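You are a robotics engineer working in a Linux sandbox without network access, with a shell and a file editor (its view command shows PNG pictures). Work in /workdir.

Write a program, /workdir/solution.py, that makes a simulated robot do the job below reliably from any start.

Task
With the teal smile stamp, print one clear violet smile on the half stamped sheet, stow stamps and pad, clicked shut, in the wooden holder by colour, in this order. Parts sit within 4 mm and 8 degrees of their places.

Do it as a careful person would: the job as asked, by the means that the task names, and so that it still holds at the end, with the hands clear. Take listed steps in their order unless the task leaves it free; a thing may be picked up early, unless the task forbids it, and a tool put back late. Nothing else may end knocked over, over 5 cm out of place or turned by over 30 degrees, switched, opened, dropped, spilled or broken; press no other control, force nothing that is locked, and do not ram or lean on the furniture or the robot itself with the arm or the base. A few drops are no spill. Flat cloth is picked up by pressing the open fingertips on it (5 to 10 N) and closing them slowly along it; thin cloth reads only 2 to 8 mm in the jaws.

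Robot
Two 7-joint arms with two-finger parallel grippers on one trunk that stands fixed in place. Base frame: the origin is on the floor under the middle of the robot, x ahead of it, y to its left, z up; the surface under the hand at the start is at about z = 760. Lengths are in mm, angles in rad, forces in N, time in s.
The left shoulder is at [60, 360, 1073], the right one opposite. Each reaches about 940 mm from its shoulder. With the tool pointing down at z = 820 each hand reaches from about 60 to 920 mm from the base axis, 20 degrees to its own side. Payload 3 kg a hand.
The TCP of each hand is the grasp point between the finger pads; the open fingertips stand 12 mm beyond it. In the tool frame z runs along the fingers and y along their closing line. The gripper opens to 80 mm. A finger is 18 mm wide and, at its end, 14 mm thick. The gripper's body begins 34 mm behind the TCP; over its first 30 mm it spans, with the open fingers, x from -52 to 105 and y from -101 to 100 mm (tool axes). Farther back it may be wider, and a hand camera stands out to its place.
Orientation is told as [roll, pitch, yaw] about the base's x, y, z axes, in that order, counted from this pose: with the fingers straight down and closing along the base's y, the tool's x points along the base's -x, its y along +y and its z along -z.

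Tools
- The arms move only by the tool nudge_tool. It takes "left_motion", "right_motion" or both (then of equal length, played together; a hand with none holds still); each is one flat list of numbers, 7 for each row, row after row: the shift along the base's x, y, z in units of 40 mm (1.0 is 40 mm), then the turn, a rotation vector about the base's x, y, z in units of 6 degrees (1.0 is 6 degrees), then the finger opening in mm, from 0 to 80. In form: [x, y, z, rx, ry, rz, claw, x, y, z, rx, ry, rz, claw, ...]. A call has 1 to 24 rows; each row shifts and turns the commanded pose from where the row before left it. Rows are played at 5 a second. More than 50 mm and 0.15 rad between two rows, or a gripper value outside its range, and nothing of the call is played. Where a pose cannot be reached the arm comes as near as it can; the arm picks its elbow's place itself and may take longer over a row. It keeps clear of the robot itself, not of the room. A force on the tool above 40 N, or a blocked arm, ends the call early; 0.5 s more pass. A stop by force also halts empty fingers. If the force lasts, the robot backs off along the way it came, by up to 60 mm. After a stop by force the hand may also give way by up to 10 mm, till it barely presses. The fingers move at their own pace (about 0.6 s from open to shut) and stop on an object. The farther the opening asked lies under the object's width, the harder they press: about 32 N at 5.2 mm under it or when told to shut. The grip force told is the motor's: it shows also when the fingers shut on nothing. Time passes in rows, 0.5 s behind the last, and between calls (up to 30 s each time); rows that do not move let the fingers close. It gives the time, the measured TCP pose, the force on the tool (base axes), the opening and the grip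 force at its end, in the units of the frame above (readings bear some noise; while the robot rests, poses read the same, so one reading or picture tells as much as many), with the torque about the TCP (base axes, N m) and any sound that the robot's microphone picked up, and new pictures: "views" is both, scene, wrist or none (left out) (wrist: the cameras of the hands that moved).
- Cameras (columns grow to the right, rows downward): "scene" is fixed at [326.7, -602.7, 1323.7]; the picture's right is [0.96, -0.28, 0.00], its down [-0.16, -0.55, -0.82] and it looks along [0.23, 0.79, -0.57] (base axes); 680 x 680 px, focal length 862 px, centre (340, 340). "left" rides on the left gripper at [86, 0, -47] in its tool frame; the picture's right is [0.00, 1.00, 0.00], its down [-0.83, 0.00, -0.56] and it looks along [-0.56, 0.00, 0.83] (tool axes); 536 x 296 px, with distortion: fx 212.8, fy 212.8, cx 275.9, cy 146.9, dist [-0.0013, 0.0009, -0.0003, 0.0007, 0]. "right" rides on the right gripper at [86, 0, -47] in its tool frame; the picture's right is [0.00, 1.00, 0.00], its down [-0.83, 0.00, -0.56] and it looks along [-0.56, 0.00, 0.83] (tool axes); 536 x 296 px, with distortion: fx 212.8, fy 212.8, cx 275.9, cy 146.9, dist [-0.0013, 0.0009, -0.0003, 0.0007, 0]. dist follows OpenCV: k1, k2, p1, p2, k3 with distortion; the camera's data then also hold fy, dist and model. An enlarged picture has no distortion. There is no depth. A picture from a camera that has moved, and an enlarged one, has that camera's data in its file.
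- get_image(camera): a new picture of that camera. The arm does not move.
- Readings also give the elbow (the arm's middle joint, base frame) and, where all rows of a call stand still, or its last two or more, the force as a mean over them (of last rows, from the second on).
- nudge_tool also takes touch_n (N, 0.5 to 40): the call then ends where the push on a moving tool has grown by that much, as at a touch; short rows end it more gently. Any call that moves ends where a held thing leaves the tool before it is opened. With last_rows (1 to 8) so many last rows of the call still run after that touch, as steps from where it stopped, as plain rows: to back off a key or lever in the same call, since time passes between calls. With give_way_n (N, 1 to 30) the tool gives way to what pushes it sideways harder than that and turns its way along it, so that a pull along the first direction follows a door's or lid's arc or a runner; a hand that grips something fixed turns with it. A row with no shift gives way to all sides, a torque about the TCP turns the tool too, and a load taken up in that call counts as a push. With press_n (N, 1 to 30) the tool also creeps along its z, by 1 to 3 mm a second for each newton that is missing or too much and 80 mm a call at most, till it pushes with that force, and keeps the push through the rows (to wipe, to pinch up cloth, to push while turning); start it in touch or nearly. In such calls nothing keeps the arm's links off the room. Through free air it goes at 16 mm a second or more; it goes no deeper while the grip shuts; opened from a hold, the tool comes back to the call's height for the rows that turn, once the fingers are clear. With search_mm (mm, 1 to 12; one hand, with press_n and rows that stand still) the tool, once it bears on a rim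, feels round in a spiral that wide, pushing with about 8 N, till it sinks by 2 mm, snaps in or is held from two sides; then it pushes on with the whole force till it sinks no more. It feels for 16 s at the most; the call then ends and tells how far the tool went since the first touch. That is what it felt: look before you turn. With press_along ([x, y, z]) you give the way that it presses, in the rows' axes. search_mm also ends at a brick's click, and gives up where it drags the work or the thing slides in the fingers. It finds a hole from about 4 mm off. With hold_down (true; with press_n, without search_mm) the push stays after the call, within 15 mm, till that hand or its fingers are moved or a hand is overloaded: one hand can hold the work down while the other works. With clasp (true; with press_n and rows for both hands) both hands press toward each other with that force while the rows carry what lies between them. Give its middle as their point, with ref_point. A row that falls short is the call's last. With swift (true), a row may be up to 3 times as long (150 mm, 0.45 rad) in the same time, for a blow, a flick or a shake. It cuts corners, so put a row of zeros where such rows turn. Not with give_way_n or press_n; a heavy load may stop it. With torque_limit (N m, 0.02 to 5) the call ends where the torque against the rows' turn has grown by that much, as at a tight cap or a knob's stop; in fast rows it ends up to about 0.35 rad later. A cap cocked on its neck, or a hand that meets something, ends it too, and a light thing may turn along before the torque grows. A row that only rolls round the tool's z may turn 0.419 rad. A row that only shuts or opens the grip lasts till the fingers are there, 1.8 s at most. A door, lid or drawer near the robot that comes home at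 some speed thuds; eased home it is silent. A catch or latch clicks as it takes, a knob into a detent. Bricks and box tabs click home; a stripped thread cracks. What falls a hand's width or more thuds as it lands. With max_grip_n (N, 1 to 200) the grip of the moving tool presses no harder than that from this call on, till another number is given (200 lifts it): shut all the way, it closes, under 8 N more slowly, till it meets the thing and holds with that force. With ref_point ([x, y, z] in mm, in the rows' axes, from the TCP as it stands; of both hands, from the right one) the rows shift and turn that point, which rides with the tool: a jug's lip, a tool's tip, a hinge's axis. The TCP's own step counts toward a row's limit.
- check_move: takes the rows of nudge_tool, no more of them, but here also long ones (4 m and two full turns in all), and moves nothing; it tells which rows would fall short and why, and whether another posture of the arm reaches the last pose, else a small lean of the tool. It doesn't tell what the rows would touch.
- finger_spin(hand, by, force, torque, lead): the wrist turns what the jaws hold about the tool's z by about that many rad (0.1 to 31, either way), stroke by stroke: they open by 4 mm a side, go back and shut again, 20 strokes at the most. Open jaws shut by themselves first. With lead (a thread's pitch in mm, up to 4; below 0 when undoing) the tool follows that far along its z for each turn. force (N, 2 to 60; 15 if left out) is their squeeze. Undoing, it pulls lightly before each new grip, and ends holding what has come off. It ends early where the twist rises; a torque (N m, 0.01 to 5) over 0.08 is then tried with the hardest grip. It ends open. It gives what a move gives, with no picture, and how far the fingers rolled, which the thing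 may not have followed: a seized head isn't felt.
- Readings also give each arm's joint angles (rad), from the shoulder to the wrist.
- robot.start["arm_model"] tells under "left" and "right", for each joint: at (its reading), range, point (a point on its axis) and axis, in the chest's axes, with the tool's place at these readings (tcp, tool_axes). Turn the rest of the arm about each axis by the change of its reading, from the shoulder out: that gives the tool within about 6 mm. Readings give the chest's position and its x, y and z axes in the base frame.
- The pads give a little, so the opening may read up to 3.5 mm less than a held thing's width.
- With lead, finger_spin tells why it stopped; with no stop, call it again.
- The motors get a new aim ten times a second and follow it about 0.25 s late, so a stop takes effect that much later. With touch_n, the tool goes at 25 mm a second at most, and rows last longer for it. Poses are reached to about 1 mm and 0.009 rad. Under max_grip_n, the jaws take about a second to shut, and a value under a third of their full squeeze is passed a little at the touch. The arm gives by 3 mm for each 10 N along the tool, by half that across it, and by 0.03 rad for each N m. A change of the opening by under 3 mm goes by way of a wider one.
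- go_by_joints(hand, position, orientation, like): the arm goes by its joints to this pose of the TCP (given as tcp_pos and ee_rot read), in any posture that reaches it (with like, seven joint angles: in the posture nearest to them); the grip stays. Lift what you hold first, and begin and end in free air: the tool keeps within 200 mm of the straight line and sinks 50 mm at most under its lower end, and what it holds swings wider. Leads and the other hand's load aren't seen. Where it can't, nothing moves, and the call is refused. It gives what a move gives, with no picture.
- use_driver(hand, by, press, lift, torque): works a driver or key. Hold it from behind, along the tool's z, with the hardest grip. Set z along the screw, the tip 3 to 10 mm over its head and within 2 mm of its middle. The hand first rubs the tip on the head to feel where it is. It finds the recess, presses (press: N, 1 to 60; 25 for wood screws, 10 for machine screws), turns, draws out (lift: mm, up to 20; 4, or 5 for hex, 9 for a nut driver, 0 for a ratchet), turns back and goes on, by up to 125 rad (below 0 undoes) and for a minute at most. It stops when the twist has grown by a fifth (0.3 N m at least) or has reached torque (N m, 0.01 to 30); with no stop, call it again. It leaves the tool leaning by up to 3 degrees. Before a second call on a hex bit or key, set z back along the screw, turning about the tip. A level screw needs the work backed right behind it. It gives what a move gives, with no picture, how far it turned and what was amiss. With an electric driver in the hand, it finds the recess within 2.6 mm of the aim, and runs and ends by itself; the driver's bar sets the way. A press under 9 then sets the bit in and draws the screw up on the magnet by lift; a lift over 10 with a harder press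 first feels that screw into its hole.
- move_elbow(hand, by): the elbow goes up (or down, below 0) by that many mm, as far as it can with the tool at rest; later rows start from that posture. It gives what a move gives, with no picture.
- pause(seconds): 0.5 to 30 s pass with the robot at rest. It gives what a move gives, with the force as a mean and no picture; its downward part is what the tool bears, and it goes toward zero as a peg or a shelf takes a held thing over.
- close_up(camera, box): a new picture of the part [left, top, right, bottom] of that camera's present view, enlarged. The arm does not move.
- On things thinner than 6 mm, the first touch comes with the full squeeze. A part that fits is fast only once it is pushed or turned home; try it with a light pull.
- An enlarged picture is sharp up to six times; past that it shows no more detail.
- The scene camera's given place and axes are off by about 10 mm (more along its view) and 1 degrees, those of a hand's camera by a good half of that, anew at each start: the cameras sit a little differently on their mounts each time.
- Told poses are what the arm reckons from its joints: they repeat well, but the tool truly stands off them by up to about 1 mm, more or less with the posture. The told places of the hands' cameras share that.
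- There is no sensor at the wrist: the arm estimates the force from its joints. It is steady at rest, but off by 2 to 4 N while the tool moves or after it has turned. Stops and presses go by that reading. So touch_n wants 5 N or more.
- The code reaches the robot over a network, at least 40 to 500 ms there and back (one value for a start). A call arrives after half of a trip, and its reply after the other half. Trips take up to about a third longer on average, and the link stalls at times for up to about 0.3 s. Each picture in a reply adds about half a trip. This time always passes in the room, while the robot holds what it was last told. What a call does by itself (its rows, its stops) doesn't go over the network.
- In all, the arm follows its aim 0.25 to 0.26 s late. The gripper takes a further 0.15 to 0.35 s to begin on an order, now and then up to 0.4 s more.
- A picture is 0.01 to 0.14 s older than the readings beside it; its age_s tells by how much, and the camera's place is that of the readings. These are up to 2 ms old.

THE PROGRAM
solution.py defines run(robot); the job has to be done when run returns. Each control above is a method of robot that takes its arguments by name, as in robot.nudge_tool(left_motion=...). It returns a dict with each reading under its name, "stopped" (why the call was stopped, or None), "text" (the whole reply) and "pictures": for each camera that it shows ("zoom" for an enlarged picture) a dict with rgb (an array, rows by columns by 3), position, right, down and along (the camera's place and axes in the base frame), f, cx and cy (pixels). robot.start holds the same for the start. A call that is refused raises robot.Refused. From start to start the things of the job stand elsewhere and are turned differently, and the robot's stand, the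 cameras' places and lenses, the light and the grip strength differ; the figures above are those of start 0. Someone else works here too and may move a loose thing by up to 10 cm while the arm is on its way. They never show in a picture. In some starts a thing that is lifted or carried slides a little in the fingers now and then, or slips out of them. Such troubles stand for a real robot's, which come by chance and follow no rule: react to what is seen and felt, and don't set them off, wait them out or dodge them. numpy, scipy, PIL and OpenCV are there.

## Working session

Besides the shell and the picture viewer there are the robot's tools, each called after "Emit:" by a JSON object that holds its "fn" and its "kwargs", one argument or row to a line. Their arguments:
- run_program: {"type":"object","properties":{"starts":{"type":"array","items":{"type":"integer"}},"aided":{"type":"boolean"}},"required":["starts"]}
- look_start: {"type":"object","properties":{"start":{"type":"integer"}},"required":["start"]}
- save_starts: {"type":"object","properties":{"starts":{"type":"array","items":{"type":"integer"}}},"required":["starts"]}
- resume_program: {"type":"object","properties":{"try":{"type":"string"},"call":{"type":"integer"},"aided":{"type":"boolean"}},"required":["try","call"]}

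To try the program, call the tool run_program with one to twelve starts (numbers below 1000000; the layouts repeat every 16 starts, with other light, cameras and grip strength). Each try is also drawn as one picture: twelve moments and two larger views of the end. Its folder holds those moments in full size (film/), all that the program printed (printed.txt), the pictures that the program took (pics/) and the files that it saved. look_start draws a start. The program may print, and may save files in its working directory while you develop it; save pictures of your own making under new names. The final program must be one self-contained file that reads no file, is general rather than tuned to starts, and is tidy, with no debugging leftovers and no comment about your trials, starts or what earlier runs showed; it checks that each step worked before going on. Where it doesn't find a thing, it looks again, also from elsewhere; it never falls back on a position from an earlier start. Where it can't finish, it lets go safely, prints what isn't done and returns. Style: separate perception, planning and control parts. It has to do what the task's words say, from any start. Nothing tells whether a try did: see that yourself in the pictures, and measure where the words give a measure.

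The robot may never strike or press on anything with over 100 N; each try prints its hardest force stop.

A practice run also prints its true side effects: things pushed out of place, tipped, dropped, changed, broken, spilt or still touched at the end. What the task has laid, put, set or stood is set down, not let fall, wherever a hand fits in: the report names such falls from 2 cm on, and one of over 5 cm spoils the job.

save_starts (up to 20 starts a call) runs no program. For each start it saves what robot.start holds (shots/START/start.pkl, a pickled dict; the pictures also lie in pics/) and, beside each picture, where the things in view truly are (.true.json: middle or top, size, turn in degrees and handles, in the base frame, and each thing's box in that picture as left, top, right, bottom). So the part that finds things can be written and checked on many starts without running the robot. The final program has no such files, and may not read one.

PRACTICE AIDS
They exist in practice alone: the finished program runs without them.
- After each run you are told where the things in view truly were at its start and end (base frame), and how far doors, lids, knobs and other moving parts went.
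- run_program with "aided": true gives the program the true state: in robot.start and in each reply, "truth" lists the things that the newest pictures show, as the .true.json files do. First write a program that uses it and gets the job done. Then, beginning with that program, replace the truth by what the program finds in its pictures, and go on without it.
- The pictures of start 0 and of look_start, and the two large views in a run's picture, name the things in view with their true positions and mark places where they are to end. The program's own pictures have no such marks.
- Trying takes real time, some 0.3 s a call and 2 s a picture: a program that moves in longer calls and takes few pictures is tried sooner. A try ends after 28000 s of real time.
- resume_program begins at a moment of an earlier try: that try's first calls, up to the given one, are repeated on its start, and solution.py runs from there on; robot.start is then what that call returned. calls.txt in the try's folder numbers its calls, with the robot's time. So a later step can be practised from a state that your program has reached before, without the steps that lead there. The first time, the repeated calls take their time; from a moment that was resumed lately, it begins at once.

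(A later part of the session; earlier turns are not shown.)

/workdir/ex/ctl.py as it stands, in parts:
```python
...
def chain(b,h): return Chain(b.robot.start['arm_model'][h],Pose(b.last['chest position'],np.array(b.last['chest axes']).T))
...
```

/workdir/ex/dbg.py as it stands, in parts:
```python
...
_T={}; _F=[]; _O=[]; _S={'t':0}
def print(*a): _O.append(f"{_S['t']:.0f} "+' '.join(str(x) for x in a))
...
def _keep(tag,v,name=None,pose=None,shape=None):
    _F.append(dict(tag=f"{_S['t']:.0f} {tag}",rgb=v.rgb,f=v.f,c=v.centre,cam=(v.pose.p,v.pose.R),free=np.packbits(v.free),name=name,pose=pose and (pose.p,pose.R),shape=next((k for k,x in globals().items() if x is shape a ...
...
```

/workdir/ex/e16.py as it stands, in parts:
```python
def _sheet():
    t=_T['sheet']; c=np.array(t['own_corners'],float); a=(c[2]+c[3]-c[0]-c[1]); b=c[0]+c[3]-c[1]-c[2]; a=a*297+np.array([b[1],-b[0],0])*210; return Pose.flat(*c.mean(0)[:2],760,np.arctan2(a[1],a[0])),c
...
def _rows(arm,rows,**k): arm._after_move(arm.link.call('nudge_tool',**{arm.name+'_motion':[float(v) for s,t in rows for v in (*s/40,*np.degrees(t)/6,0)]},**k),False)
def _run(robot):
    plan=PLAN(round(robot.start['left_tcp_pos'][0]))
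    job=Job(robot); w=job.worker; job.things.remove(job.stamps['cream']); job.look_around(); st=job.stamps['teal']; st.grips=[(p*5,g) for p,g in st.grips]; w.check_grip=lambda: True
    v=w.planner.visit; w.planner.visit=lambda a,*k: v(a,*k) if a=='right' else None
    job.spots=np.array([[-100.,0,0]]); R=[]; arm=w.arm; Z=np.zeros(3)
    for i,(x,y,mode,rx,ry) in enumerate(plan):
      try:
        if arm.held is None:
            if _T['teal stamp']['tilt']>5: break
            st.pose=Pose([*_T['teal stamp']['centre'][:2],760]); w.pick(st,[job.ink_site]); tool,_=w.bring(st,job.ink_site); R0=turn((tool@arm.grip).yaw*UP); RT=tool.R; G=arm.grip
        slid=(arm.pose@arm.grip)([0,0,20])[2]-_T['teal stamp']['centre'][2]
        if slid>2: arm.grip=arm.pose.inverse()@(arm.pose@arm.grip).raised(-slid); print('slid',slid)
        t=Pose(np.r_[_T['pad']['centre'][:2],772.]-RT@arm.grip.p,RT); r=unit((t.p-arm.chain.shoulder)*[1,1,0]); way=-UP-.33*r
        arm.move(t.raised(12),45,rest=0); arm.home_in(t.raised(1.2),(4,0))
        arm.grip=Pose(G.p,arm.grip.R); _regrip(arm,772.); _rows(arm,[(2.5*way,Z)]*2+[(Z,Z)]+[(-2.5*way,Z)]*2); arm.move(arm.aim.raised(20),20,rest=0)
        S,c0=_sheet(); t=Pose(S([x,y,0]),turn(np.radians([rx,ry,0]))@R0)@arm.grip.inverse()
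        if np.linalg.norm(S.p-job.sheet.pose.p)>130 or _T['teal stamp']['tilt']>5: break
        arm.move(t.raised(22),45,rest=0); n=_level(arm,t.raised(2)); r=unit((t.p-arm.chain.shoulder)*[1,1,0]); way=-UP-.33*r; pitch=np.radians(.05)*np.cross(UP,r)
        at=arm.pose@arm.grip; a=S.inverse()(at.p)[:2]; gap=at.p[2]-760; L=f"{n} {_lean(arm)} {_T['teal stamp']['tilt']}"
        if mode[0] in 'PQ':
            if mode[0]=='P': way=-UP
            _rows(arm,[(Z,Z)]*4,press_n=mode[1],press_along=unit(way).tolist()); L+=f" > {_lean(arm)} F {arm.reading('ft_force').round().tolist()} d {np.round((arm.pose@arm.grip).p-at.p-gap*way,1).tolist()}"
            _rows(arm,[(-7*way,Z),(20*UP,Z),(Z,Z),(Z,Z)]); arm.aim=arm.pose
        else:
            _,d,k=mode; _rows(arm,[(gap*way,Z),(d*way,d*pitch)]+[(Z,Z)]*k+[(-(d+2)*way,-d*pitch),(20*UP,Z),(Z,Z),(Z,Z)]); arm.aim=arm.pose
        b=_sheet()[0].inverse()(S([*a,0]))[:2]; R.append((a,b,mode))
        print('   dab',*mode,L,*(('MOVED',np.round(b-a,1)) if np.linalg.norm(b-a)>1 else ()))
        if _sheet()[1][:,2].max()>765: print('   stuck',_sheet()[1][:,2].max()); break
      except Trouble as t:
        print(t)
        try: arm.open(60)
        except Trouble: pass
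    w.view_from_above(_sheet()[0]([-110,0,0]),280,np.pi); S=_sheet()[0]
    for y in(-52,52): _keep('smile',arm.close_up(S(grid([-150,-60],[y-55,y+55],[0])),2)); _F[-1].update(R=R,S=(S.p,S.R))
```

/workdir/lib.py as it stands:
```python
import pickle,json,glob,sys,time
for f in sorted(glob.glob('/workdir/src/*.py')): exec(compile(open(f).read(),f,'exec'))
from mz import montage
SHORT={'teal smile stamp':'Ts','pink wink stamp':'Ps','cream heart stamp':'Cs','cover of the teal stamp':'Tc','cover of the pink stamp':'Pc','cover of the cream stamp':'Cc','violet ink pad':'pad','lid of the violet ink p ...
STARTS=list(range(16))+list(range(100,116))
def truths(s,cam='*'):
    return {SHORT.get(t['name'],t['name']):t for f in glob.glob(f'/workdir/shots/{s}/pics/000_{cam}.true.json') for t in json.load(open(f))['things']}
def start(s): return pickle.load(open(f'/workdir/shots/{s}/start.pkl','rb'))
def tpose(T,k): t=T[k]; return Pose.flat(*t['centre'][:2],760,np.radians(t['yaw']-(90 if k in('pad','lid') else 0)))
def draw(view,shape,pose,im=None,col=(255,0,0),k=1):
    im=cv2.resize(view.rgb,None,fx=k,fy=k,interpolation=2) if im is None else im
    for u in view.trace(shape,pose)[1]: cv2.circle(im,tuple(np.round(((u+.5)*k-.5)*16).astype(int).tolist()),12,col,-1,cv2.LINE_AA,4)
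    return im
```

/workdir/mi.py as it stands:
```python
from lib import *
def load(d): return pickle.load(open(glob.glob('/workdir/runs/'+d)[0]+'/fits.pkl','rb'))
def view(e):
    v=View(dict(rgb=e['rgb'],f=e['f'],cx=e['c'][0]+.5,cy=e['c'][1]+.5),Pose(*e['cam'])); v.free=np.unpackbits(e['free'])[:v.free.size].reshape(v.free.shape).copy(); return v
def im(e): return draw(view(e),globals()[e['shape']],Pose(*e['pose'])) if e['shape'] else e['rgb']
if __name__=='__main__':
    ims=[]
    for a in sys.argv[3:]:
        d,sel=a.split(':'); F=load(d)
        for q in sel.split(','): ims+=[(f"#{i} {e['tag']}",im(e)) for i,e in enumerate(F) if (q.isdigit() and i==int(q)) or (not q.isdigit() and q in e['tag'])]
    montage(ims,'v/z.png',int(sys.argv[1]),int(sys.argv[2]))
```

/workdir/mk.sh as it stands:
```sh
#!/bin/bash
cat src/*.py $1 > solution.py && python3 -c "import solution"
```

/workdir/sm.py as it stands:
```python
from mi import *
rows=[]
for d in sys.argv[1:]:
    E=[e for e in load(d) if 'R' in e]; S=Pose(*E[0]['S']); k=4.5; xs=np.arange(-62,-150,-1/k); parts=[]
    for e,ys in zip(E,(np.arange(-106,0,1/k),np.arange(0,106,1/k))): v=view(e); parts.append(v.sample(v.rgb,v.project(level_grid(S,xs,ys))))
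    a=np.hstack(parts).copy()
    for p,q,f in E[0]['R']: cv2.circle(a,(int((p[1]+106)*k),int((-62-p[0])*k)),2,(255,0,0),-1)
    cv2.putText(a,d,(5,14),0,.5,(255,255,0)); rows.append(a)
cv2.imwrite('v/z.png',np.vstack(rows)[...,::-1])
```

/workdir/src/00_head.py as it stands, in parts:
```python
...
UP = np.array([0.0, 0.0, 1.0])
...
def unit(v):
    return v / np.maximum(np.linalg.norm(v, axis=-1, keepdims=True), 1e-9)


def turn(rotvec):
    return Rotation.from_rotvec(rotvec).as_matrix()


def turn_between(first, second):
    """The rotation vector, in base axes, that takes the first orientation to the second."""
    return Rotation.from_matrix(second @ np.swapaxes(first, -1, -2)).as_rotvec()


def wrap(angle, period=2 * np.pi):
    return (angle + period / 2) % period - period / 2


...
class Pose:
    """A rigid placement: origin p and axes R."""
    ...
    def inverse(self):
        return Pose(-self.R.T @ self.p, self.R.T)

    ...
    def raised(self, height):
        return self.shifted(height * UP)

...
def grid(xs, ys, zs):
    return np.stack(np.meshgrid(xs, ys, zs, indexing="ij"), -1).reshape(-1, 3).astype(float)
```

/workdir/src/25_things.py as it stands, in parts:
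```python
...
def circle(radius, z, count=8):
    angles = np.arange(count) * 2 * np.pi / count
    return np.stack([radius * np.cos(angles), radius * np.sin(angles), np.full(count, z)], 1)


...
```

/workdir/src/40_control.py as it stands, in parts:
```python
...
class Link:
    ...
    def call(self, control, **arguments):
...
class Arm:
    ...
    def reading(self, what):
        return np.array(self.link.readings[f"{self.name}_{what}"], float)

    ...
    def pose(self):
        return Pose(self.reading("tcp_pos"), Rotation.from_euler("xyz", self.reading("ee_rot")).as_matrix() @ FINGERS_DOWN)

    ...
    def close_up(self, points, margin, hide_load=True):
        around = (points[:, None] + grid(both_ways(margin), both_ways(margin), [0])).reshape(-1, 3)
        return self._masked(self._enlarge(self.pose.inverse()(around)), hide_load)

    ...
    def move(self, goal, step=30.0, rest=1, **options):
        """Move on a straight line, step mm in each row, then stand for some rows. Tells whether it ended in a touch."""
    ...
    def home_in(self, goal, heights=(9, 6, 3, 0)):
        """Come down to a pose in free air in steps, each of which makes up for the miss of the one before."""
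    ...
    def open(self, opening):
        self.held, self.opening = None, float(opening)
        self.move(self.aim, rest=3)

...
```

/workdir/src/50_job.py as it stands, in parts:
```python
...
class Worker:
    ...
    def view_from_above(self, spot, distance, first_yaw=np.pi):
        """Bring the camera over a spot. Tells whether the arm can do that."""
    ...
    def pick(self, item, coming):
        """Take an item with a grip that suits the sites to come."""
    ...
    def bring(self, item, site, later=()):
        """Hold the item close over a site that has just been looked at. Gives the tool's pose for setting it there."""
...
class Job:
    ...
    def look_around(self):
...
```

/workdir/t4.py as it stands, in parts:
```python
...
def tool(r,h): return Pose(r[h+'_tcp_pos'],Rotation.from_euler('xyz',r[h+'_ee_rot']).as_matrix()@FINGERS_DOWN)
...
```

```bash
cd /workdir; for d in 037_start1 037_start6; do grep -E "dab|stuck|slid" runs/$d/out.txt | sed 's/.*dab D 0.8 4 2.5//' | cut -c1-120 ; echo; done; python3 sm.py 037_start1 037_start6
```

```text
 3 [0.0,0.0] 0 z-0.4 [0,0][0,0][0,0][0,0][0,0] > [0,0]
 3 [-0.3,0.4] 0 z0.0 [-4,-3][-34,-25][-34,-25][-34,-25][-34,-25] > [-35,-26]
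 3 [0.0,-0.5] 0 z-0.2 [0,0][0,0][0,0][0,0][0,0] > [1,1]
 3 [0.0,0.0] 0 z0.0 [0,0][0,0][0,0][0,0][0,0] > [0,0]
 3 [-0.5,-0.1] 1 z-0.6 [0,0][0,0][0,0][0,0][0,0] > [0,0]
 6 [0.5,-0.4] 1 z-0.5 [6,7][6,6][6,6][6,6][6,6] > [6,6]
 3 [0.1,0.0] 0 z-0.0 [0,0][0,0][0,0][0,0][0,0] > [0,0]
 3 [-0.2,-0.5] 1 z-0.6 [0,0][0,0][0,0][0,0][0,0] > [1,0]
 6 [0.8,0.4] 1 z0.0 [2,7][7,15][7,15][7,15][7,15] > [6,15]
 3 [-0.0,-0.1] 0 z-0.1 [0,0][0,0][0,0][0,0][0,0] > [0,0]
 3 [0.2,-0.4] 0 z-0.5 [12,5][44,24][44,24][44,24][44,24] > [44,24]
 3 [0.1,0.5] 0 z-0.5 [0,0][0,0][0,0][0,0][0,0] > [0,0]
 3 [-0.0,-0.0] 0 z-0.4 [0,0][0,0][0,0][0,0][0,0] > [0,0]
 3 [0.4,-0.1] 1 z0.0 [0,0][0,0][0,0][0,0][0,0] > [1,1]
 6 [-0.1,0.2] 0 z-0.5 [0,0][0,0][0,0][0,0][0,0] > [0,0]

 3 [-0.0,0.0] 0 z-0.0 [0,0][0,0][0,0][0,0][0,0] > [0,0]
 3 [-0.5,0.2] 1 z-0.2 [0,0][0,0][0,0][0,0][0,0] > [6,-8]
 6 [-0.1,-0.6] 0 z-0.4 [13,-8][17,-12][17,-12][17,-12][17,-12] > [17,-12]
 6 [0.2,-0.0] 0 z-0.3 [-8,7][-22,20][-32,28][-51,44][-69,52] > [-69,53]
 3 [-0.4,0.1] 1 z-0.4 [0,0][0,0][0,0][0,0][0,0] > [2,-3]
 6 [0.4,-0.5] 1 z-0.0 [6,-2][7,-2][7,-2][7,-2][8,-1] > [8,-1]
 6 [0.3,-0.0] 0 z-0.4 [-3,2][-1,1][-1,1][-1,1][-1,1] > [-2,1]
 3 [-0.4,-0.3] 0 z-0.3 [7,-4][7,-4][7,-4][7,-4][7,-4] > [7,-4]
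 6 [0.3,0.2] 0 z-0.1 [0,0][0,0][0,0][0,0][0,0] > [0,0]
 3 [0.0,0.0] 0 z-0.2 [0,0][0,0][0,0][0,0][0,0] > [0,0]
 6 [0.0,-0.9] 1 z-0.4 [6,-1][6,-1][6,-1][6,-1][6,-1] > [14,-3]
 3 [0.1,0.3] 0 z-0.3 [0,0][0,0][0,0][0,0][0,0] > [0,0]
 3 [-0.0,0.0] 0 z-0.4 [-9,4][-9,3][-9,3][-9,3][-9,3] > [-15,5]
402    stuck 781.0
```

View /workdir/v/z.png

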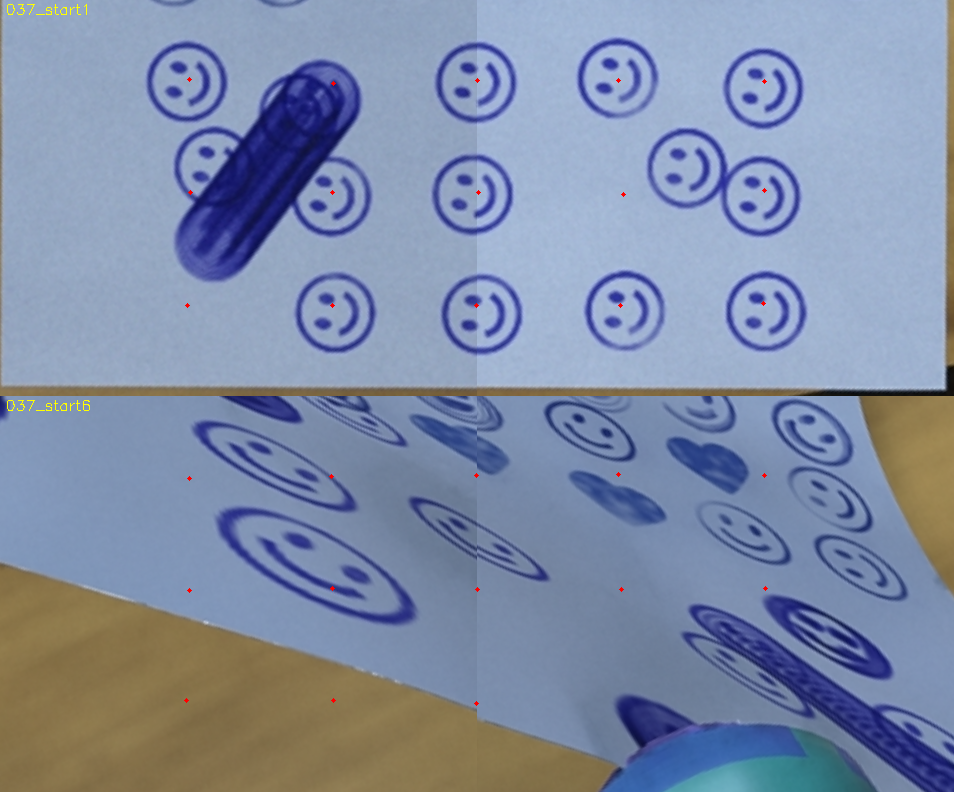

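```bash
cd /workdir && cat > t15.py <<'E'
from mi import *
import re,os
for d in sorted(glob.glob('runs/03[1-7]_*')):
    try: F=load(d[5:])
    except Exception: continue
    E=[e for e in F if 'R' in e]
    if not E: continue
    k=[e for e in F if e['name'] in('pad','sheet')][-1]; right=k['cam'][1][:,0]; ty=np.degrees(np.arctan2(right[1],right[0]))-90
    S=Pose(*E[0]['S']); sy=np.degrees(S.yaw); st=k['truth']['teal stamp']['yaw']
    if os.path.exists(d+'/dabs.pkl'):
        D=pickle.load(open(d+'/dabs.pkl','rb')); M=[(x['moved'],x['tyaw'],np.degrees(x['syaw'])) for x in D]
    else: M=[(b-a,0,7) for a,b,_ in E[0]['R']]
    M=[(np.degrees(np.arctan2(m[1],m[0]))+s-t,np.linalg.norm(m)) for m,t,s in M if np.linalg.norm(m)>3]
    print(d[5:],'tool %.0f stamp %.0f'%(ty,st),'| vs tool',[int(wrap(a-ty,180)) for a,n in M],'| vs stamp',[int(wrap(a-st,180)) for a,n in M])
E
python3 t15.py
```

```text
031_start1 tool 68 stamp -49 | vs tool [58, -88, -37] | vs stamp [-4, 27, 78]
031_start5 tool 23 stamp 84 | vs tool [-87] | vs stamp [31]
031_start6 tool -34 stamp -105 | vs tool [] | vs stamp []
032_start1 tool -44 stamp -161 | vs tool [80, 87] | vs stamp [16, 23]
032_start5 tool 23 stamp 84 | vs tool [-87, 75, 74, 21] | vs stamp [31, 14, 13, -39]
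032_start6 tool 56 stamp -58 | vs tool [-85] | vs stamp [28]
032_start9 tool 68 stamp -60 | vs tool [] | vs stamp []
033_start1 tool 68 stamp -48 | vs tool [85] | vs stamp [21]
033_start6 tool 56 stamp -69 | vs tool [85, 88] | vs stamp [30, 33]
033_start9 tool 68 stamp -60 | vs tool [] | vs stamp []
034_start1 tool -44 stamp 176 | vs tool [-67, 68] | vs stamp [71, 28]
034_start6 tool 56 stamp -27 | vs tool [71, 88, -19, -84, -75] | vs stamp [-25, -7, 64, -1, 8]
034_start9 tool 68 stamp -95 | vs tool [-80, -80] | vs stamp [82, 82]
035_start1 tool -45 stamp -161 | vs tool [81, -70, -87, -83, 85, 73, -83, 84] | vs stamp [17, 45, 28, 32, 22, 10, 32, 21]
035_start10 tool -56 stamp -50 | vs tool [-80, -80, -79, 69, 72, 68, 76, 60, 85, 67, 52, 80, 77, 82, 71] | vs stamp [-86, -86, -85, 63, 66, 62, 70, 54, 79, 61, 46, 74, 71, 76, 65]
035_start6 tool -33 stamp -159 | vs tool [79, 48, -64, 85, -87, 87, -86, 84, -78, -87, 82, -83] | vs stamp [25, -6, 61, 31, 38, 33, 39, 29, 47, 38, 28, 41]
036_start1 tool -45 stamp -161 | vs tool [86, 78, 87] | vs stamp [23, 14, 23]
036_start6 tool 56 stamp -69 | vs tool [88, -83] | vs stamp [34, 41]
037_start1 tool -44 stamp -160 | vs tool [87, -81, -62, 79] | vs stamp [23, 34, 53, 15]
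037_start6 tool 56 stamp -69 | vs tool [76, -84, -86, 79, -57, -80, -62, -68] | vs stamp [21, 40, 38, 24, 67, 44, 62, 56]
```

```bash
cd /workdir && cat > t16.py <<'E'
from mi import *
ims=[]
for d in sys.argv[1:]:
    F=load(d); k=[e for e in F if e['name'] in('pad','sheet')][-1]; right=k['cam'][1][:,0]; ty=np.arctan2(right[1],right[0])-np.pi/2
    D=pickle.load(open('runs/'+d+'/dabs.pkl','rb')); a=np.full((300,900,3),255,np.uint8)
    for x0 in(150,): cv2.line(a,(x0,0),(x0,300),(200,)*3)
    for r in(-.4,-.2,0,.2,.4): cv2.line(a,(0,int(150-r*250)),(900,int(150-r*250)),(200,)*3)
    for i,x in enumerate(D):
        y=ty+np.radians(x['tyaw']); X=np.array([np.cos(y),np.sin(y)]); Y=np.array([-X[1],X[0]]); m=(turn(x['syaw']*UP)[:2,:2]@x['moved'])@Y
        roll,pitch=x['lean']@X,x['lean']@Y; c=(0,160,0) if np.linalg.norm(x['moved'])<1.3 else (0,0,255) if m>0 else (255,0,0); r=int(2+min(abs(m),10)/2)
        cv2.circle(a,(int(150+pitch*250),int(150-roll*250)),r,c,-1); cv2.circle(a,(int(330+i*9),int(150-roll*250)),r,c,-1); cv2.circle(a,(int(330+i*9),int(150-x['tyaw']*2.3)),1,(0,0,0),-1)
    cv2.putText(a,d+' tool %.0f'%np.degrees(ty),(5,14),0,.5,(0,0,0)); ims.append(a)
cv2.imwrite('v/z.png',np.vstack(ims))
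E
python3 t16.py 035_start1 035_start6 035_start10; cat t12.py
```

```text
from mi import *
class Outline:
    def __init__(s,p,w): s.points,s.ways=p,w
    def edges(s,eye): return s.points,s.ways
def learn(v,shape,pose):
    P,W=shape.edges(pose.inverse()(v.pose.p)); k=v.shows(pose(P))&((P[:,2]>39)|(P[:,2]<13))&(P[:,2]>2.05); P,W=P[k],W[k]
    o=Outline(P,W); _,px,n,_=v.trace(o,pose); off,st=v.nearest_edges(px,n,.4*v.scale(pose.p))
    depth=(pose(P)-v.pose.p)@v.pose.R[:,2]; sh=np.c_[n*(off*depth/v.f)[:,None],0*off]@v.pose.R.T
    k=st>.5; return Outline((P+sh@pose.R)[k],W[k])
if __name__=='__main__':
  for d in sys.argv[1:]:
    L=''
    for e in load(d):
        if 'G' not in e: continue
        v=view(e); T=Pose(*e['tool']); tag=e['tag'].split()[1]
        if tag=='ref':
            G=Pose(*e['G']); G=Pose(G.p,T.R.T@turn((T@G).yaw*UP)); f=fit_shape([v],STAMP,G,[1,1,1,1e-5,1e-5,1e-5]); G=G0=f.pose; O=learn(v,STAMP,G); print('ref',np.round(G.p,2),'%.2f'%f.support,len(O.points),'yaw %.0f'%np.degrees(T.yaw)); continue
        f=fit_shape([v],O,G0,[.3,.5,.3,.03,.03,1e-4],(1.,.6,.4,.3,.3)); G=f.pose; r=np.degrees(turn_between(G0.R,G.R)); W=np.degrees(np.cross(UP,(T@G).R[:,2]))
        L+=' %s r%.2f p%.2f'%(tag[:4],r[0],r[1])+(' d%s'%np.round(G.p-G0.p,2) if tag in('shut','over') else '')+(' W %.2f %.2f(%d)'%(*W[:2],e['truth']['teal stamp']['tilt']) if tag in('over','pressed') else '')
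        if 'moved' in e: L+=' %s %s %s'%(e['mode'][0],np.round(e['moved']) if np.linalg.norm(e['moved'])>1 else '','UP' if e['up']>765 else '')
        if 'moved' in e or tag=='carried': print(L.replace('0.','.').replace('  ',' ')); L=''
```

View /workdir/v/z.png

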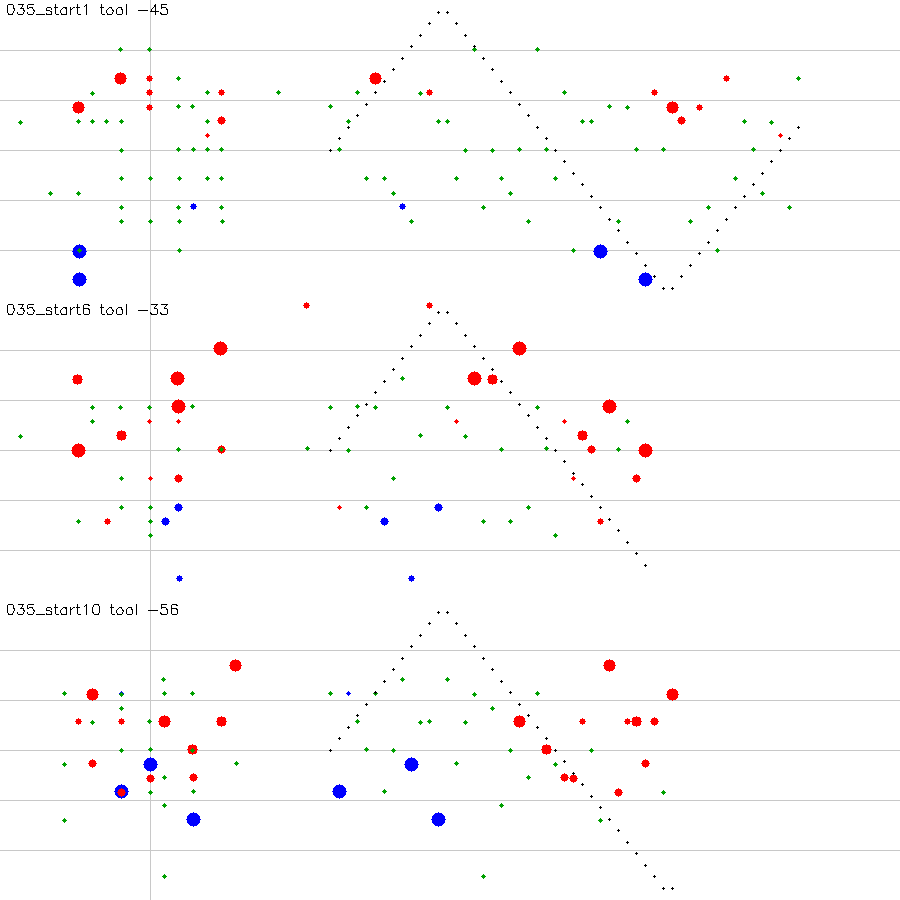

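```bash
cd /workdir && python3 - <<'E'
s=open('ex/e16.py').read()
s=s[:s.index("def _run(robot)")]+'''def _run(robot):
    job=Job(robot); w=job.worker; job.things.remove(job.stamps['cream']); job.look_around(); st=job.stamps['teal']; st.grips=st.grips[:1]; w.check_grip=lambda: True
    v=w.planner.visit; w.planner.visit=lambda a,*k: v(a,*k) if a=='right' else None
    job.spots=np.array([[-90.,0,0]]); arm=w.arm; Z=np.zeros(3); g=np.random.default_rng(1)
    w.pick(st,[job.print_site]); tool,_=w.bring(st,job.print_site); RT=tool.R; X,Y=RT[:,0],RT[:,1]; H=31.; p=tool.p*[1,1,0]+760*UP; arm.held=None
    r=unit((p-arm.chain.shoulder)*[1,1,0]); way=-UP-.33*r
    def T(h,roll=0): return Pose(p+h*UP,turn(np.radians(roll)*X)@RT)
    def put(): arm.home_in(T(H+.8),(4,0)); arm.open(36)
    def take(h,**k):
        arm.home_in(T(h),(3,0)); arm.opening=0.; arm.move(arm.aim,rest=6,**({'max_grip_n':200}|k))
    def dab(h,roll):
        arm.home_in(T(h+2,roll),(8,4,2,0)); S=_sheet()[0]; a=S.inverse()(p); gap=arm.pose.p[2]-760-h; rl=np.degrees(turn_between(RT,arm.pose.R)@X); o=arm.opening
        arm.link.call('nudge_tool',right_motion=[float(v) for s in [gap*way,2*way,Z,Z,-4*way,6*UP,Z] for v in (*s/40,0,0,0,o)]); arm.aim=arm.pose
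        m=_sheet()[0](a)-p; return f"{rl:.1f}:{m@Y:.0f}/{m@X:.0f}"+('U' if _T['sheet']['top_z']>764 else '')+' '
    for name,h in PLAN:
      try:
        L=''; put()
        if name in('push','cage'):
            for i in range(6):
                arm.move(T(60)); arm.opening=0. if name=='push' else 22.; arm.move(arm.aim,rest=4); L+=dab(h,.5*(-1)**i); arm.move(T(60)); arm.open(50)
                p=np.r_[_T['teal stamp']['centre'][:2],760.]; H=31.; take(H); arm.move(T(H+5)); p=_sheet()[0]([g.uniform(-110,-70),g.uniform(-25,25),0]); put()
            take(H)
        else:
            take(h,**({'max_grip_n':6} if name=='light' else {})); H=h
            if name=='soft': wd=arm.width; arm.open(36); arm.opening=wd-1.5; arm.move(arm.aim,rest=5)
            for i in range(6):
                arm.move(T(H+8)); p=_sheet()[0]([g.uniform(-110,-70),g.uniform(-25,25),0]); L+=dab(H,.5*(-1)**i)
        print('  ',name,h,'w',arm.width,arm.reading('gripper_force'),L,_T['teal stamp']['tilt']); arm.move(T(H+8))
      except Trouble as t: print(t); break
'''
open('ex/e18.py','w').write(s)
E
cat > ex/p.py <<'E'
PLAN=[('base',31.),('soft',31.),('light',31.),('top',44.),('belly',16.),('push',51.8),('cage',25.8)]
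E
./mk.sh "ex/dbg.py ex/e18.py ex/p.py"
```

```text
(no output)
```

Emit:
{"fn": "run_program", "kwargs": {
  "starts": [1,10],
  "aided": true
}}

```text
start 1: the program ran to its end; ended at 640 s after 459 calls; force stops 0; side effects: stamped sheet was pushed out of place; teal stamp is still touched; picture: runs/038_start1/film.png
truly, at the start (base frame, mm): teal smile stamp middle [789.0, -122.0, 780.0], turned -82.0 degrees; half stamped sheet middle [723.0, -391.0, 760.0], its own corners [[563.0, -305.0, 760.0], [589.0, -514.0, 760.0], [884.0, -477.0, 760.0], [858.0, -269.0, 761.0]], 100% lying open; wooden stamp holder middle [762.0, 31.0, 774.0], turned -88.0 degrees; violet ink pad middle [658.0, -233.0, 766.0], turned -78.0 degrees; cover of the teal stamp middle [657.0, -111.0, 763.0], turned -172.0 degrees; cover of the pink stamp middle [630.0, -20.0, 763.0], turned 22.0 degrees; cover of the cream stamp middle [596.0, -127.0, 763.0], turned 77.0 degrees; lid of the violet ink pad middle [798.0, -207.0, 766.0], turned -108.0 degrees; pink wink stamp middle [705.0, -128.0, 780.0], turned 40.0 degrees; cream heart stamp middle [889.0, -113.0, 780.0], turned 9.0 degrees
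truly, at the end (base frame, mm): teal smile stamp middle [618.0, -525.0, 788.0], turned -149.0 degrees; half stamped sheet middle [679.0, -471.0, 760.0], its own corners [[498.0, -456.0, 758.0], [605.0, -637.0, 760.0], [861.0, -487.0, 760.0], [754.0, -306.0, 761.0]], 100% lying open; wooden stamp holder middle [762.0, 31.0, 774.0], turned -88.0 degrees; violet ink pad middle [658.0, -233.0, 766.0], turned -78.0 degrees; cover of the teal stamp middle [657.0, -111.0, 763.0], turned -172.0 degrees; cover of the pink stamp middle [630.0, -20.0, 763.0], turned 22.0 degrees; cover of the cream stamp middle [596.0, -127.0, 763.0], turned 77.0 degrees; lid of the violet ink pad middle [798.0, -207.0, 766.0], turned -108.0 degrees; pink wink stamp middle [705.0, -128.0, 780.0], turned 40.0 degrees; cream heart stamp middle [889.0, -113.0, 780.0], turned 9.0 degrees
640 cpu 5

start 10: the program ran to its end; ended at 605 s after 461 calls; force stops 0; side effects: teal stamp is still touched; picture: runs/038_start10/film.png
truly, at the start (base frame, mm): teal smile stamp middle [741.0, 37.0, 780.0], turned -174.0 degrees; half stamped sheet middle [673.0, -241.0, 760.0], its own corners [[513.0, -155.0, 760.0], [539.0, -364.0, 760.0], [834.0, -327.0, 760.0], [808.0, -119.0, 761.0]], 100% lying open; wooden stamp holder middle [694.0, 162.0, 774.0], turned -95.0 degrees; violet ink pad middle [633.0, -59.0, 766.0], turned -105.0 degrees; cover of the teal stamp middle [596.0, 26.0, 763.0], turned -83.0 degrees; cover of the pink stamp middle [671.0, 281.0, 763.0], turned -6.0 degrees; cover of the cream stamp middle [541.0, 13.0, 763.0], turned 55.0 degrees; lid of the violet ink pad middle [789.0, -59.0, 766.0], turned -99.0 degrees; pink wink stamp middle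 [683.0, 44.0, 780.0], turned 17.0 degrees; cream heart stamp middle [813.0, 57.0, 780.0], turned 179.0 degrees
truly, at the end (base frame, mm): teal smile stamp middle [648.0, -268.0, 788.0], turned 109.0 degrees; half stamped sheet middle [724.0, -241.0, 760.0], its own corners [[561.0, -160.0, 760.0], [593.0, -367.0, 760.0], [887.0, -321.0, 760.0], [854.0, -114.0, 761.0]], 100% lying open; wooden stamp holder middle [694.0, 162.0, 774.0], turned -95.0 degrees; violet ink pad middle [633.0, -59.0, 766.0], turned -105.0 degrees; cover of the teal stamp middle [596.0, 26.0, 763.0], turned -83.0 degrees; cover of the pink stamp middle [671.0, 281.0, 763.0], turned -6.0 degrees; cover of the cream stamp middle [541.0, 13.0, 763.0], turned 55.0 degrees; lid of the violet ink pad middle [789.0, -59.0, 766.0], turned -99.0 degrees; pink wink stamp middle [683.0, 44.0, 780.0], turned 17.0 degrees; cream heart stamp middle [813.0, 57.0, 780.0], turned 179.0 degrees
605 cpu 5
```

```bash
cd /workdir; for d in runs/038_*; do grep -v -E "#|mount|corner" $d/out.txt | cut -c1-200 ; echo; done
```

```text
9    grip teal stamp ('right', 0, [0.0, 0.0, 31.0], 2)
98    base 31.0 w 18.0 38.5 0.5:0/0 -0.4:-34/-8 0.7:0/0 -0.6:-24/1 0.8:0/0 -0.7:-29/-4  1
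160    soft 31.0 w 18.7 14.6 0.2:-0/-0 -0.8:-26/-3 0.5:23/-7 -0.8:-26/-7 0.5:9/1 -0.6:-20/1  1
220    light 31.0 w 19.2 6.1 0.6:27/-4 -0.5:-7/-2 0.6:25/0 -0.3:-4/-2 0.6:24/-4 -0.6:-19/-1  0
280    top 44.0 w 14.4 37.8 0.5:-0/-0 -0.6:0/0 0.5:-0/-0 -0.5:-6/-0 0.4:0/-0 -0.6:-5/-1  1
339    belly 16.0 w 24.5 38.2 0.2:-3/-4 -0.2:-3/-2 0.9:-0/-1 -0.5:-3/-5 0.5:-2/-2 -0.5:-3/-2  0
488    push 51.8 w 18.0 37.5 0.6:-0/-0 -0.4:0/0 0.7:0/0 -0.4:-0/0 0.6:0/0 -0.6:-0/-0  0
638    cage 25.8 w 18.2 37.6 0.3:0/0 -0.7:0/0 0.5:-0/0 -0.7:0/0 0.6:-0/0 -0.5:0/0  0
640 cpu 5

8    grip teal stamp ('right', 0, [0.0, 0.0, 31.0], 2)
94    base 31.0 w 17.9 38.6 0.8:24/-6 -0.3:-2/-0 0.6:28/-6 -0.5:-6/-3 0.6:26/-5 -0.3:-6/-1  0
151    soft 31.0 w 18.3 10.6 0.5:0/0 -1.1:-19/-2 0.5:0/-0 -0.3:-12/-3 0.6:0/0 -0.5:-26/1  1
208    light 31.0 w 18.7 8.7 0.4:32/1 -0.7:-33/1 0.8:30/-2 -0.7:-21/-5 0.7:28/-6 -0.5:-5/-0  0
264    top 44.0 w 14.4 38.0 0.5:-0/0 -0.5:-0/0 0.4:0/0 -0.4:-7/-1 0.2:0/-0 -0.4:-18/-2  1
320    belly 16.0 w 24.2 37.9 0.3:14/3U -0.5:-14/2 0.6:18/1 -0.5:-3/2 0.5:-2/-0 -0.6:-15/2  0
462    push 51.8 w 18.3 38.2 0.6:0/-0 -0.6:0/0 0.6:0/-0 -0.5:0/-0 0.5:0/-0 -0.5:0/-0  0
604    cage 25.8 w 17.9 37.8 0.8:0/-0 -0.3:0/-0 0.6:-1/-1 -0.4:-0/-0 0.8:0/0 -0.5:0/0  0
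605 cpu 5
```

```bash
cd /workdir && python3 - <<'E'
s=open('ex/e16.py').read()
s=s[:s.index("def _run(robot)")]+'''def _run(robot):
    job=Job(robot); w=job.worker; job.things.remove(job.stamps['cream']); job.look_around(); st=job.stamps['teal']; st.grips=st.grips[:1]; w.check_grip=lambda: True
    v=w.planner.visit; w.planner.visit=lambda a,*k: v(a,*k) if a=='right' else None
    job.spots=np.array([[-90.,0,0]]); arm=w.arm; Z=np.zeros(3); g=np.random.default_rng(1); R=[]
    w.pick(st,[job.ink_site]); tool,_=w.bring(st,job.ink_site); RT=tool.R; X,Y=RT[:,0],RT[:,1]; H=31.; arm.held=None
    def T(h,roll=0): return Pose(p+h*UP,turn(np.radians(roll)*X)@RT)
    def rows(S,**k): arm.link.call('nudge_tool',right_motion=[float(v) for s in S for v in (*s/40,0,0,0,arm.opening)],**k)
    for i,(x,y,mode,roll) in enumerate(PLAN):
      try:
        p=np.r_[_T['pad']['centre'][:2],772.]; way=-UP-.33*unit((p-arm.chain.shoulder)*[1,1,0])
        arm.move(T(H+12),45,rest=0); arm.home_in(T(H+2),(4,0)); rows([3*way]*2+[Z]+[-3*way]*2); arm.move(arm.aim.raised(20),20,rest=0)
        S=_sheet()[0]; a=np.array([x,y,0.]); p=S(a); way=-UP-.33*unit((p-arm.chain.shoulder)*[1,1,0]); mv=lambda: np.round(_sheet()[0](a)-p).astype(int)[:2].tolist()
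        arm.move(T(H+22),45,rest=0); arm.home_in(T(H+1.8,roll),(8,4,0)); L=f"{mv()}"
        arm.open(36); L+=f" put{mv()} off{np.round(_T['teal stamp']['centre']-p)[:2].tolist()}"
        h=25.8 if mode=='C' else 51.8
        if mode!='C': arm.move(T(60,roll))
        arm.opening=22. if mode=='C' else 0.; arm.move(arm.aim,rest=3); arm.home_in(T(h+2,roll),(4,2,0) if mode!='C' else (2,0)); gap=arm.pose.p[2]-760-h
        if mode=='B': rows([Z]*5,press_n=9,press_along=unit(way).tolist())
        else: rows([gap*way,1.5*way,1.5*way])
        L+=f" F{arm.reading('ft_force').round().tolist()} d{np.round(arm.pose.p-T(h).p,1).tolist()} t{_T['teal stamp']['tilt']}"
        rows([-3*way,-3*way,5*UP,Z]); arm.aim=arm.pose; L+=f" push{mv()}"
        arm.open(36); arm.home_in(T(H),(8,4,0)); arm.opening=0.; rows([Z]*3+[10*UP,15*UP,Z,Z]); arm.aim=arm.pose
        print('   dab',mode,roll,(L+f" take{mv()}").replace(', ',',').replace('.0',''),arm.width); R.append((a[:2],a[:2],mode))
        if _T['sheet']['top_z']>765 or arm.width<12: print('stuck'); break
      except Trouble as t: print(t); break
    arm.held=st; arm.held_width=0
    w.view_from_above(_sheet()[0]([-110,0,0]),280,np.pi); S=_sheet()[0]
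    for y in(-52,52): _keep('smile',arm.close_up(S(grid([-150,-60],[y-55,y+55],[0])),2)); _F[-1].update(R=R,S=(S.p,S.R))
'''
open('ex/e19.py','w').write(s)
E
cat > ex/p.py <<'E'
PLAN=[(x,y,m,r) for x,m in zip((-80,-105,-130),'BAC') for y,r in zip((-64,-32,0,32,64),(.4,-.4,0,.4,-.4))]
E
./mk.sh "ex/dbg.py ex/e19.py ex/p.py"
```

```text
(no output)
```

Emit:
{"fn": "run_program", "kwargs": {
  "starts": [1,6],
  "aided": true
}}

```text
start 1: the program ran to its end; ended at 22 s after 25 calls; force stops 0; side effects: none; picture: runs/039_start1/film.png
truly, at the start (base frame, mm): teal smile stamp middle [789.0, -122.0, 780.0], turned -82.0 degrees; half stamped sheet middle [723.0, -391.0, 760.0], its own corners [[563.0, -305.0, 760.0], [589.0, -514.0, 760.0], [884.0, -477.0, 760.0], [858.0, -269.0, 761.0]], 100% lying open; wooden stamp holder middle [762.0, 31.0, 774.0], turned -88.0 degrees; violet ink pad middle [658.0, -233.0, 766.0], turned -78.0 degrees; cover of the teal stamp middle [657.0, -111.0, 763.0], turned -172.0 degrees; cover of the pink stamp middle [630.0, -20.0, 763.0], turned 22.0 degrees; cover of the cream stamp middle [596.0, -127.0, 763.0], turned 77.0 degrees; lid of the violet ink pad middle [798.0, -207.0, 766.0], turned -108.0 degrees; pink wink stamp middle [705.0, -128.0, 780.0], turned 40.0 degrees; cream heart stamp middle [889.0, -113.0, 780.0], turned 9.0 degrees
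truly, at the end (base frame, mm): teal smile stamp middle [830.0, -72.0, 780.0], turned -80.0 degrees; half stamped sheet middle [723.0, -391.0, 760.0], its own corners [[563.0, -305.0, 760.0], [589.0, -514.0, 760.0], [884.0, -477.0, 760.0], [858.0, -269.0, 761.0]], 100% lying open; wooden stamp holder middle [762.0, 31.0, 774.0], turned -88.0 degrees; violet ink pad middle [658.0, -233.0, 766.0], turned -78.0 degrees; cover of the teal stamp middle [657.0, -111.0, 763.0], turned -172.0 degrees; cover of the pink stamp middle [630.0, -20.0, 763.0], turned 22.0 degrees; cover of the cream stamp middle [596.0, -127.0, 763.0], turned 77.0 degrees; lid of the violet ink pad middle [798.0, -207.0, 766.0], turned -108.0 degrees; pink wink stamp middle [705.0, -128.0, 780.0], turned 40.0 degrees; cream heart stamp middle [889.0, -113.0, 780.0], turned 9.0 degrees
21 !! CRASH Traceback (most recent call last):
  File "solution.py", line 1589, in run
    try: _run(robot)
         ~~~~^^^^^^^
  File "solution.py", | 21 cpu 4

start 6: the program ran to its end; ended at 514 s after 360 calls; force stops 0; side effects: teal stamp is still touched; picture: runs/039_start6/film.png
truly, at the start (base frame, mm): teal smile stamp middle [732.0, 11.0, 780.0], turned -92.0 degrees; half stamped sheet middle [673.0, -241.0, 760.0], its own corners [[513.0, -155.0, 760.0], [539.0, -364.0, 760.0], [834.0, -327.0, 760.0], [808.0, -119.0, 761.0]], 100% lying open; wooden stamp holder middle [763.0, 157.0, 774.0], turned -47.0 degrees; violet ink pad middle [583.0, -57.0, 766.0], turned -92.0 degrees; cover of the teal stamp middle [568.0, 40.0, 763.0], turned -104.0 degrees; cover of the pink stamp middle [586.0, 256.0, 763.0], turned 118.0 degrees; cover of the cream stamp middle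 [595.0, 121.0, 763.0], turned -109.0 degrees; lid of the violet ink pad middle [786.0, -68.0, 766.0], turned -105.0 degrees; pink wink stamp middle [669.0, 25.0, 780.0], turned -5.0 degrees; cream heart stamp middle [828.0, 12.0, 780.0], turned 94.0 degrees
truly, at the end (base frame, mm): teal smile stamp middle [541.0, -253.0, 956.0], turned 68.0 degrees; half stamped sheet middle [669.0, -241.0, 760.0], its own corners [[508.0, -155.0, 760.0], [534.0, -363.0, 760.0], [829.0, -327.0, 760.0], [803.0, -119.0, 761.0]], 100% lying open; wooden stamp holder middle [763.0, 157.0, 774.0], turned -47.0 degrees; violet ink pad middle [583.0, -57.0, 766.0], turned -92.0 degrees; cover of the teal stamp middle [568.0, 40.0, 763.0], turned -104.0 degrees; cover of the pink stamp middle [586.0, 256.0, 763.0], turned 118.0 degrees; cover of the cream stamp middle [595.0, 121.0, 763.0], turned -109.0 degrees; lid of the violet ink pad middle [786.0, -68.0, 766.0], turned -105.0 degrees; pink wink stamp middle [669.0, 25.0, 780.0], turned -5.0 degrees; cream heart stamp middle [828.0, 12.0, 780.0], turned 94.0 degrees
499 !! STOP nudge_tool stopped in row 3 (right hand): the held thing left the tool; the commanded pose is now the measured one | 514 cpu 5
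```

```bash
cd /workdir; for d in runs/039_*; do grep -v -E "#|mount|corner" $d/out.txt | cut -c1-200 ; echo; done; python3 sm.py 039_start1 039_start6
```

```text
10    grip teal stamp ('right', 0, [0.0, 0.0, 31.0], 2)
21    grip teal stamp None
21 !! CRASH Traceback (most recent call last):
  File "solution.py", line 1589, in run
    try: _run(robot)
         ~~~~^^^^^^^
  File "solution.py", line 1612, in _run
    w.pick(st,[job.ink_site]); tool,_=w.bring(st,job.ink_site); RT=tool.R; X,Y=RT[:,0],RT[:,1]; H=31.; arm.held=None
    ~~~~~~^^^^^^^^^^^^^^^^^^^
  File "solution.py", line 1353, in pick
    raise Trouble(f"no hand can get at the {item.name}")
<run_path>.Trouble: no hand can get at the teal stamp

21 cpu 4

8    grip teal stamp ('right', 0, [0.0, 0.0, 31.0], 2)
70    dab B 0.4 [0,0] put[0,0] off[1,1] F[1,0,9] d[-0.7,0.2,0.4] t1 push[0,0] take[0,0] 18.2
102    dab B -0.4 [0,0] put[0,0] off[-0,1] F[2,-1,10] d[-0.5,0.1,0.2] t0 push[0,0] take[1,-1] 18.2
134    dab B 0 [0,0] put[0,0] off[-0,-1] F[2,-2,8] d[-0.3,-0.3,0.2] t0 push[0,0] take[0,0] 18.2
166    dab B 0.4 [0,0] put[0,0] off[-1,-0] F[1,2,9] d[-0.5,-0.4,0.3] t0 push[0,0] take[0,0] 18.2
198    dab B -0.4 [0,0] put[0,0] off[-2,-1] F[1,2,8] d[-0.6,-0.3,0.3] t0 push[0,0] take[0,0] 18.2
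229    dab A 0.4 [0,0] put[0,0] off[-1,-2] F[1,-0,6] d[-0.5,-0.2,0.8] t1 push[0,0] take[0,0] 18.2
262    dab A -0.4 [0,0] put[0,0] off[-2,-2] F[0,-2,8] d[-0.7,-0.3,0.2] t0 push[0,0] take[0,0] 18.2
293    dab A 0 [0,0] put[0,0] off[-1,-2] F[-2,-0,6] d[-0.5,0.2,0.3] t0 push[0,0] take[0,0] 18.2
325    dab A 0.4 [0,0] put[0,0] off[-0,-1] F[1,0,5] d[-0.8,0.2,0.3] t0 push[0,0] take[0,0] 18.2
356    dab A -0.4 [0,0] put[0,0] off[-1,-1] F[-1,-1,7] d[-0.4,-0.9,0.4] t1 push[0,0] take[0,0] 18.2
385    dab C 0.4 [0,0] put[0,0] off[-2,-2] F[-0,1,2] d[-1.2,0.4,-2] t0 push[-1,1] take[-1,1] 18.2
417    dab C -0.4 [0,0] put[0,0] off[-2,-2] F[-1,-2,3] d[-1.2,-0.2,-1.9] t0 push[-4,2] take[-4,2] 18.2
447    dab C 0 [0,0] put[0,0] off[-1,-2] F[-1,-1,4] d[-1.1,-0.3,-1.3] t0 push[-2,1] take[-2,1] 18.2
476    dab C 0.4 [0,0] put[0,0] off[-1,-2] F[0,-2,6] d[-1.1,-0.5,-1.8] t0 push[0,0] take[0,0] 18.2
499 !! STOP nudge_tool stopped in row 3 (right hand): the held thing left the tool; the commanded pose is now the measured one
507    dab C -0.4 [0,0] put[0,0] off[-0,-1] F[-0,0,4] d[-0.7,-0.4,-2.4] t0 push[0,-1] take[0,-1] 18.2
514 cpu 5
Traceback (most recent call last):
  File "/workdir/sm.py", line 4, in <module>
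    E=[e for e in load(d) if 'R' in e]; S=Pose(*E[0]['S']); k=4.5; xs=np.arange(-62,-150,-1/k); parts=[]
                                                ~^^^
IndexError: list index out of range
```

View /workdir/v/z.png

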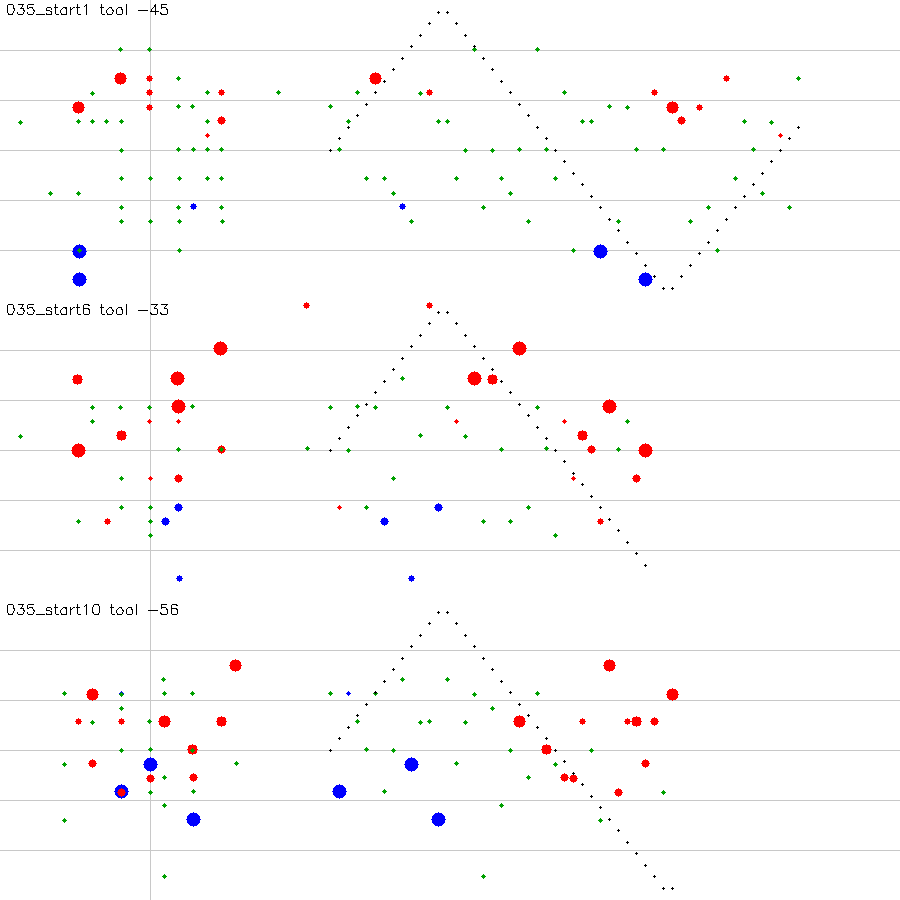

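```bash
cd /workdir && python3 sm.py 039_start6
```

```text
(no output)
```

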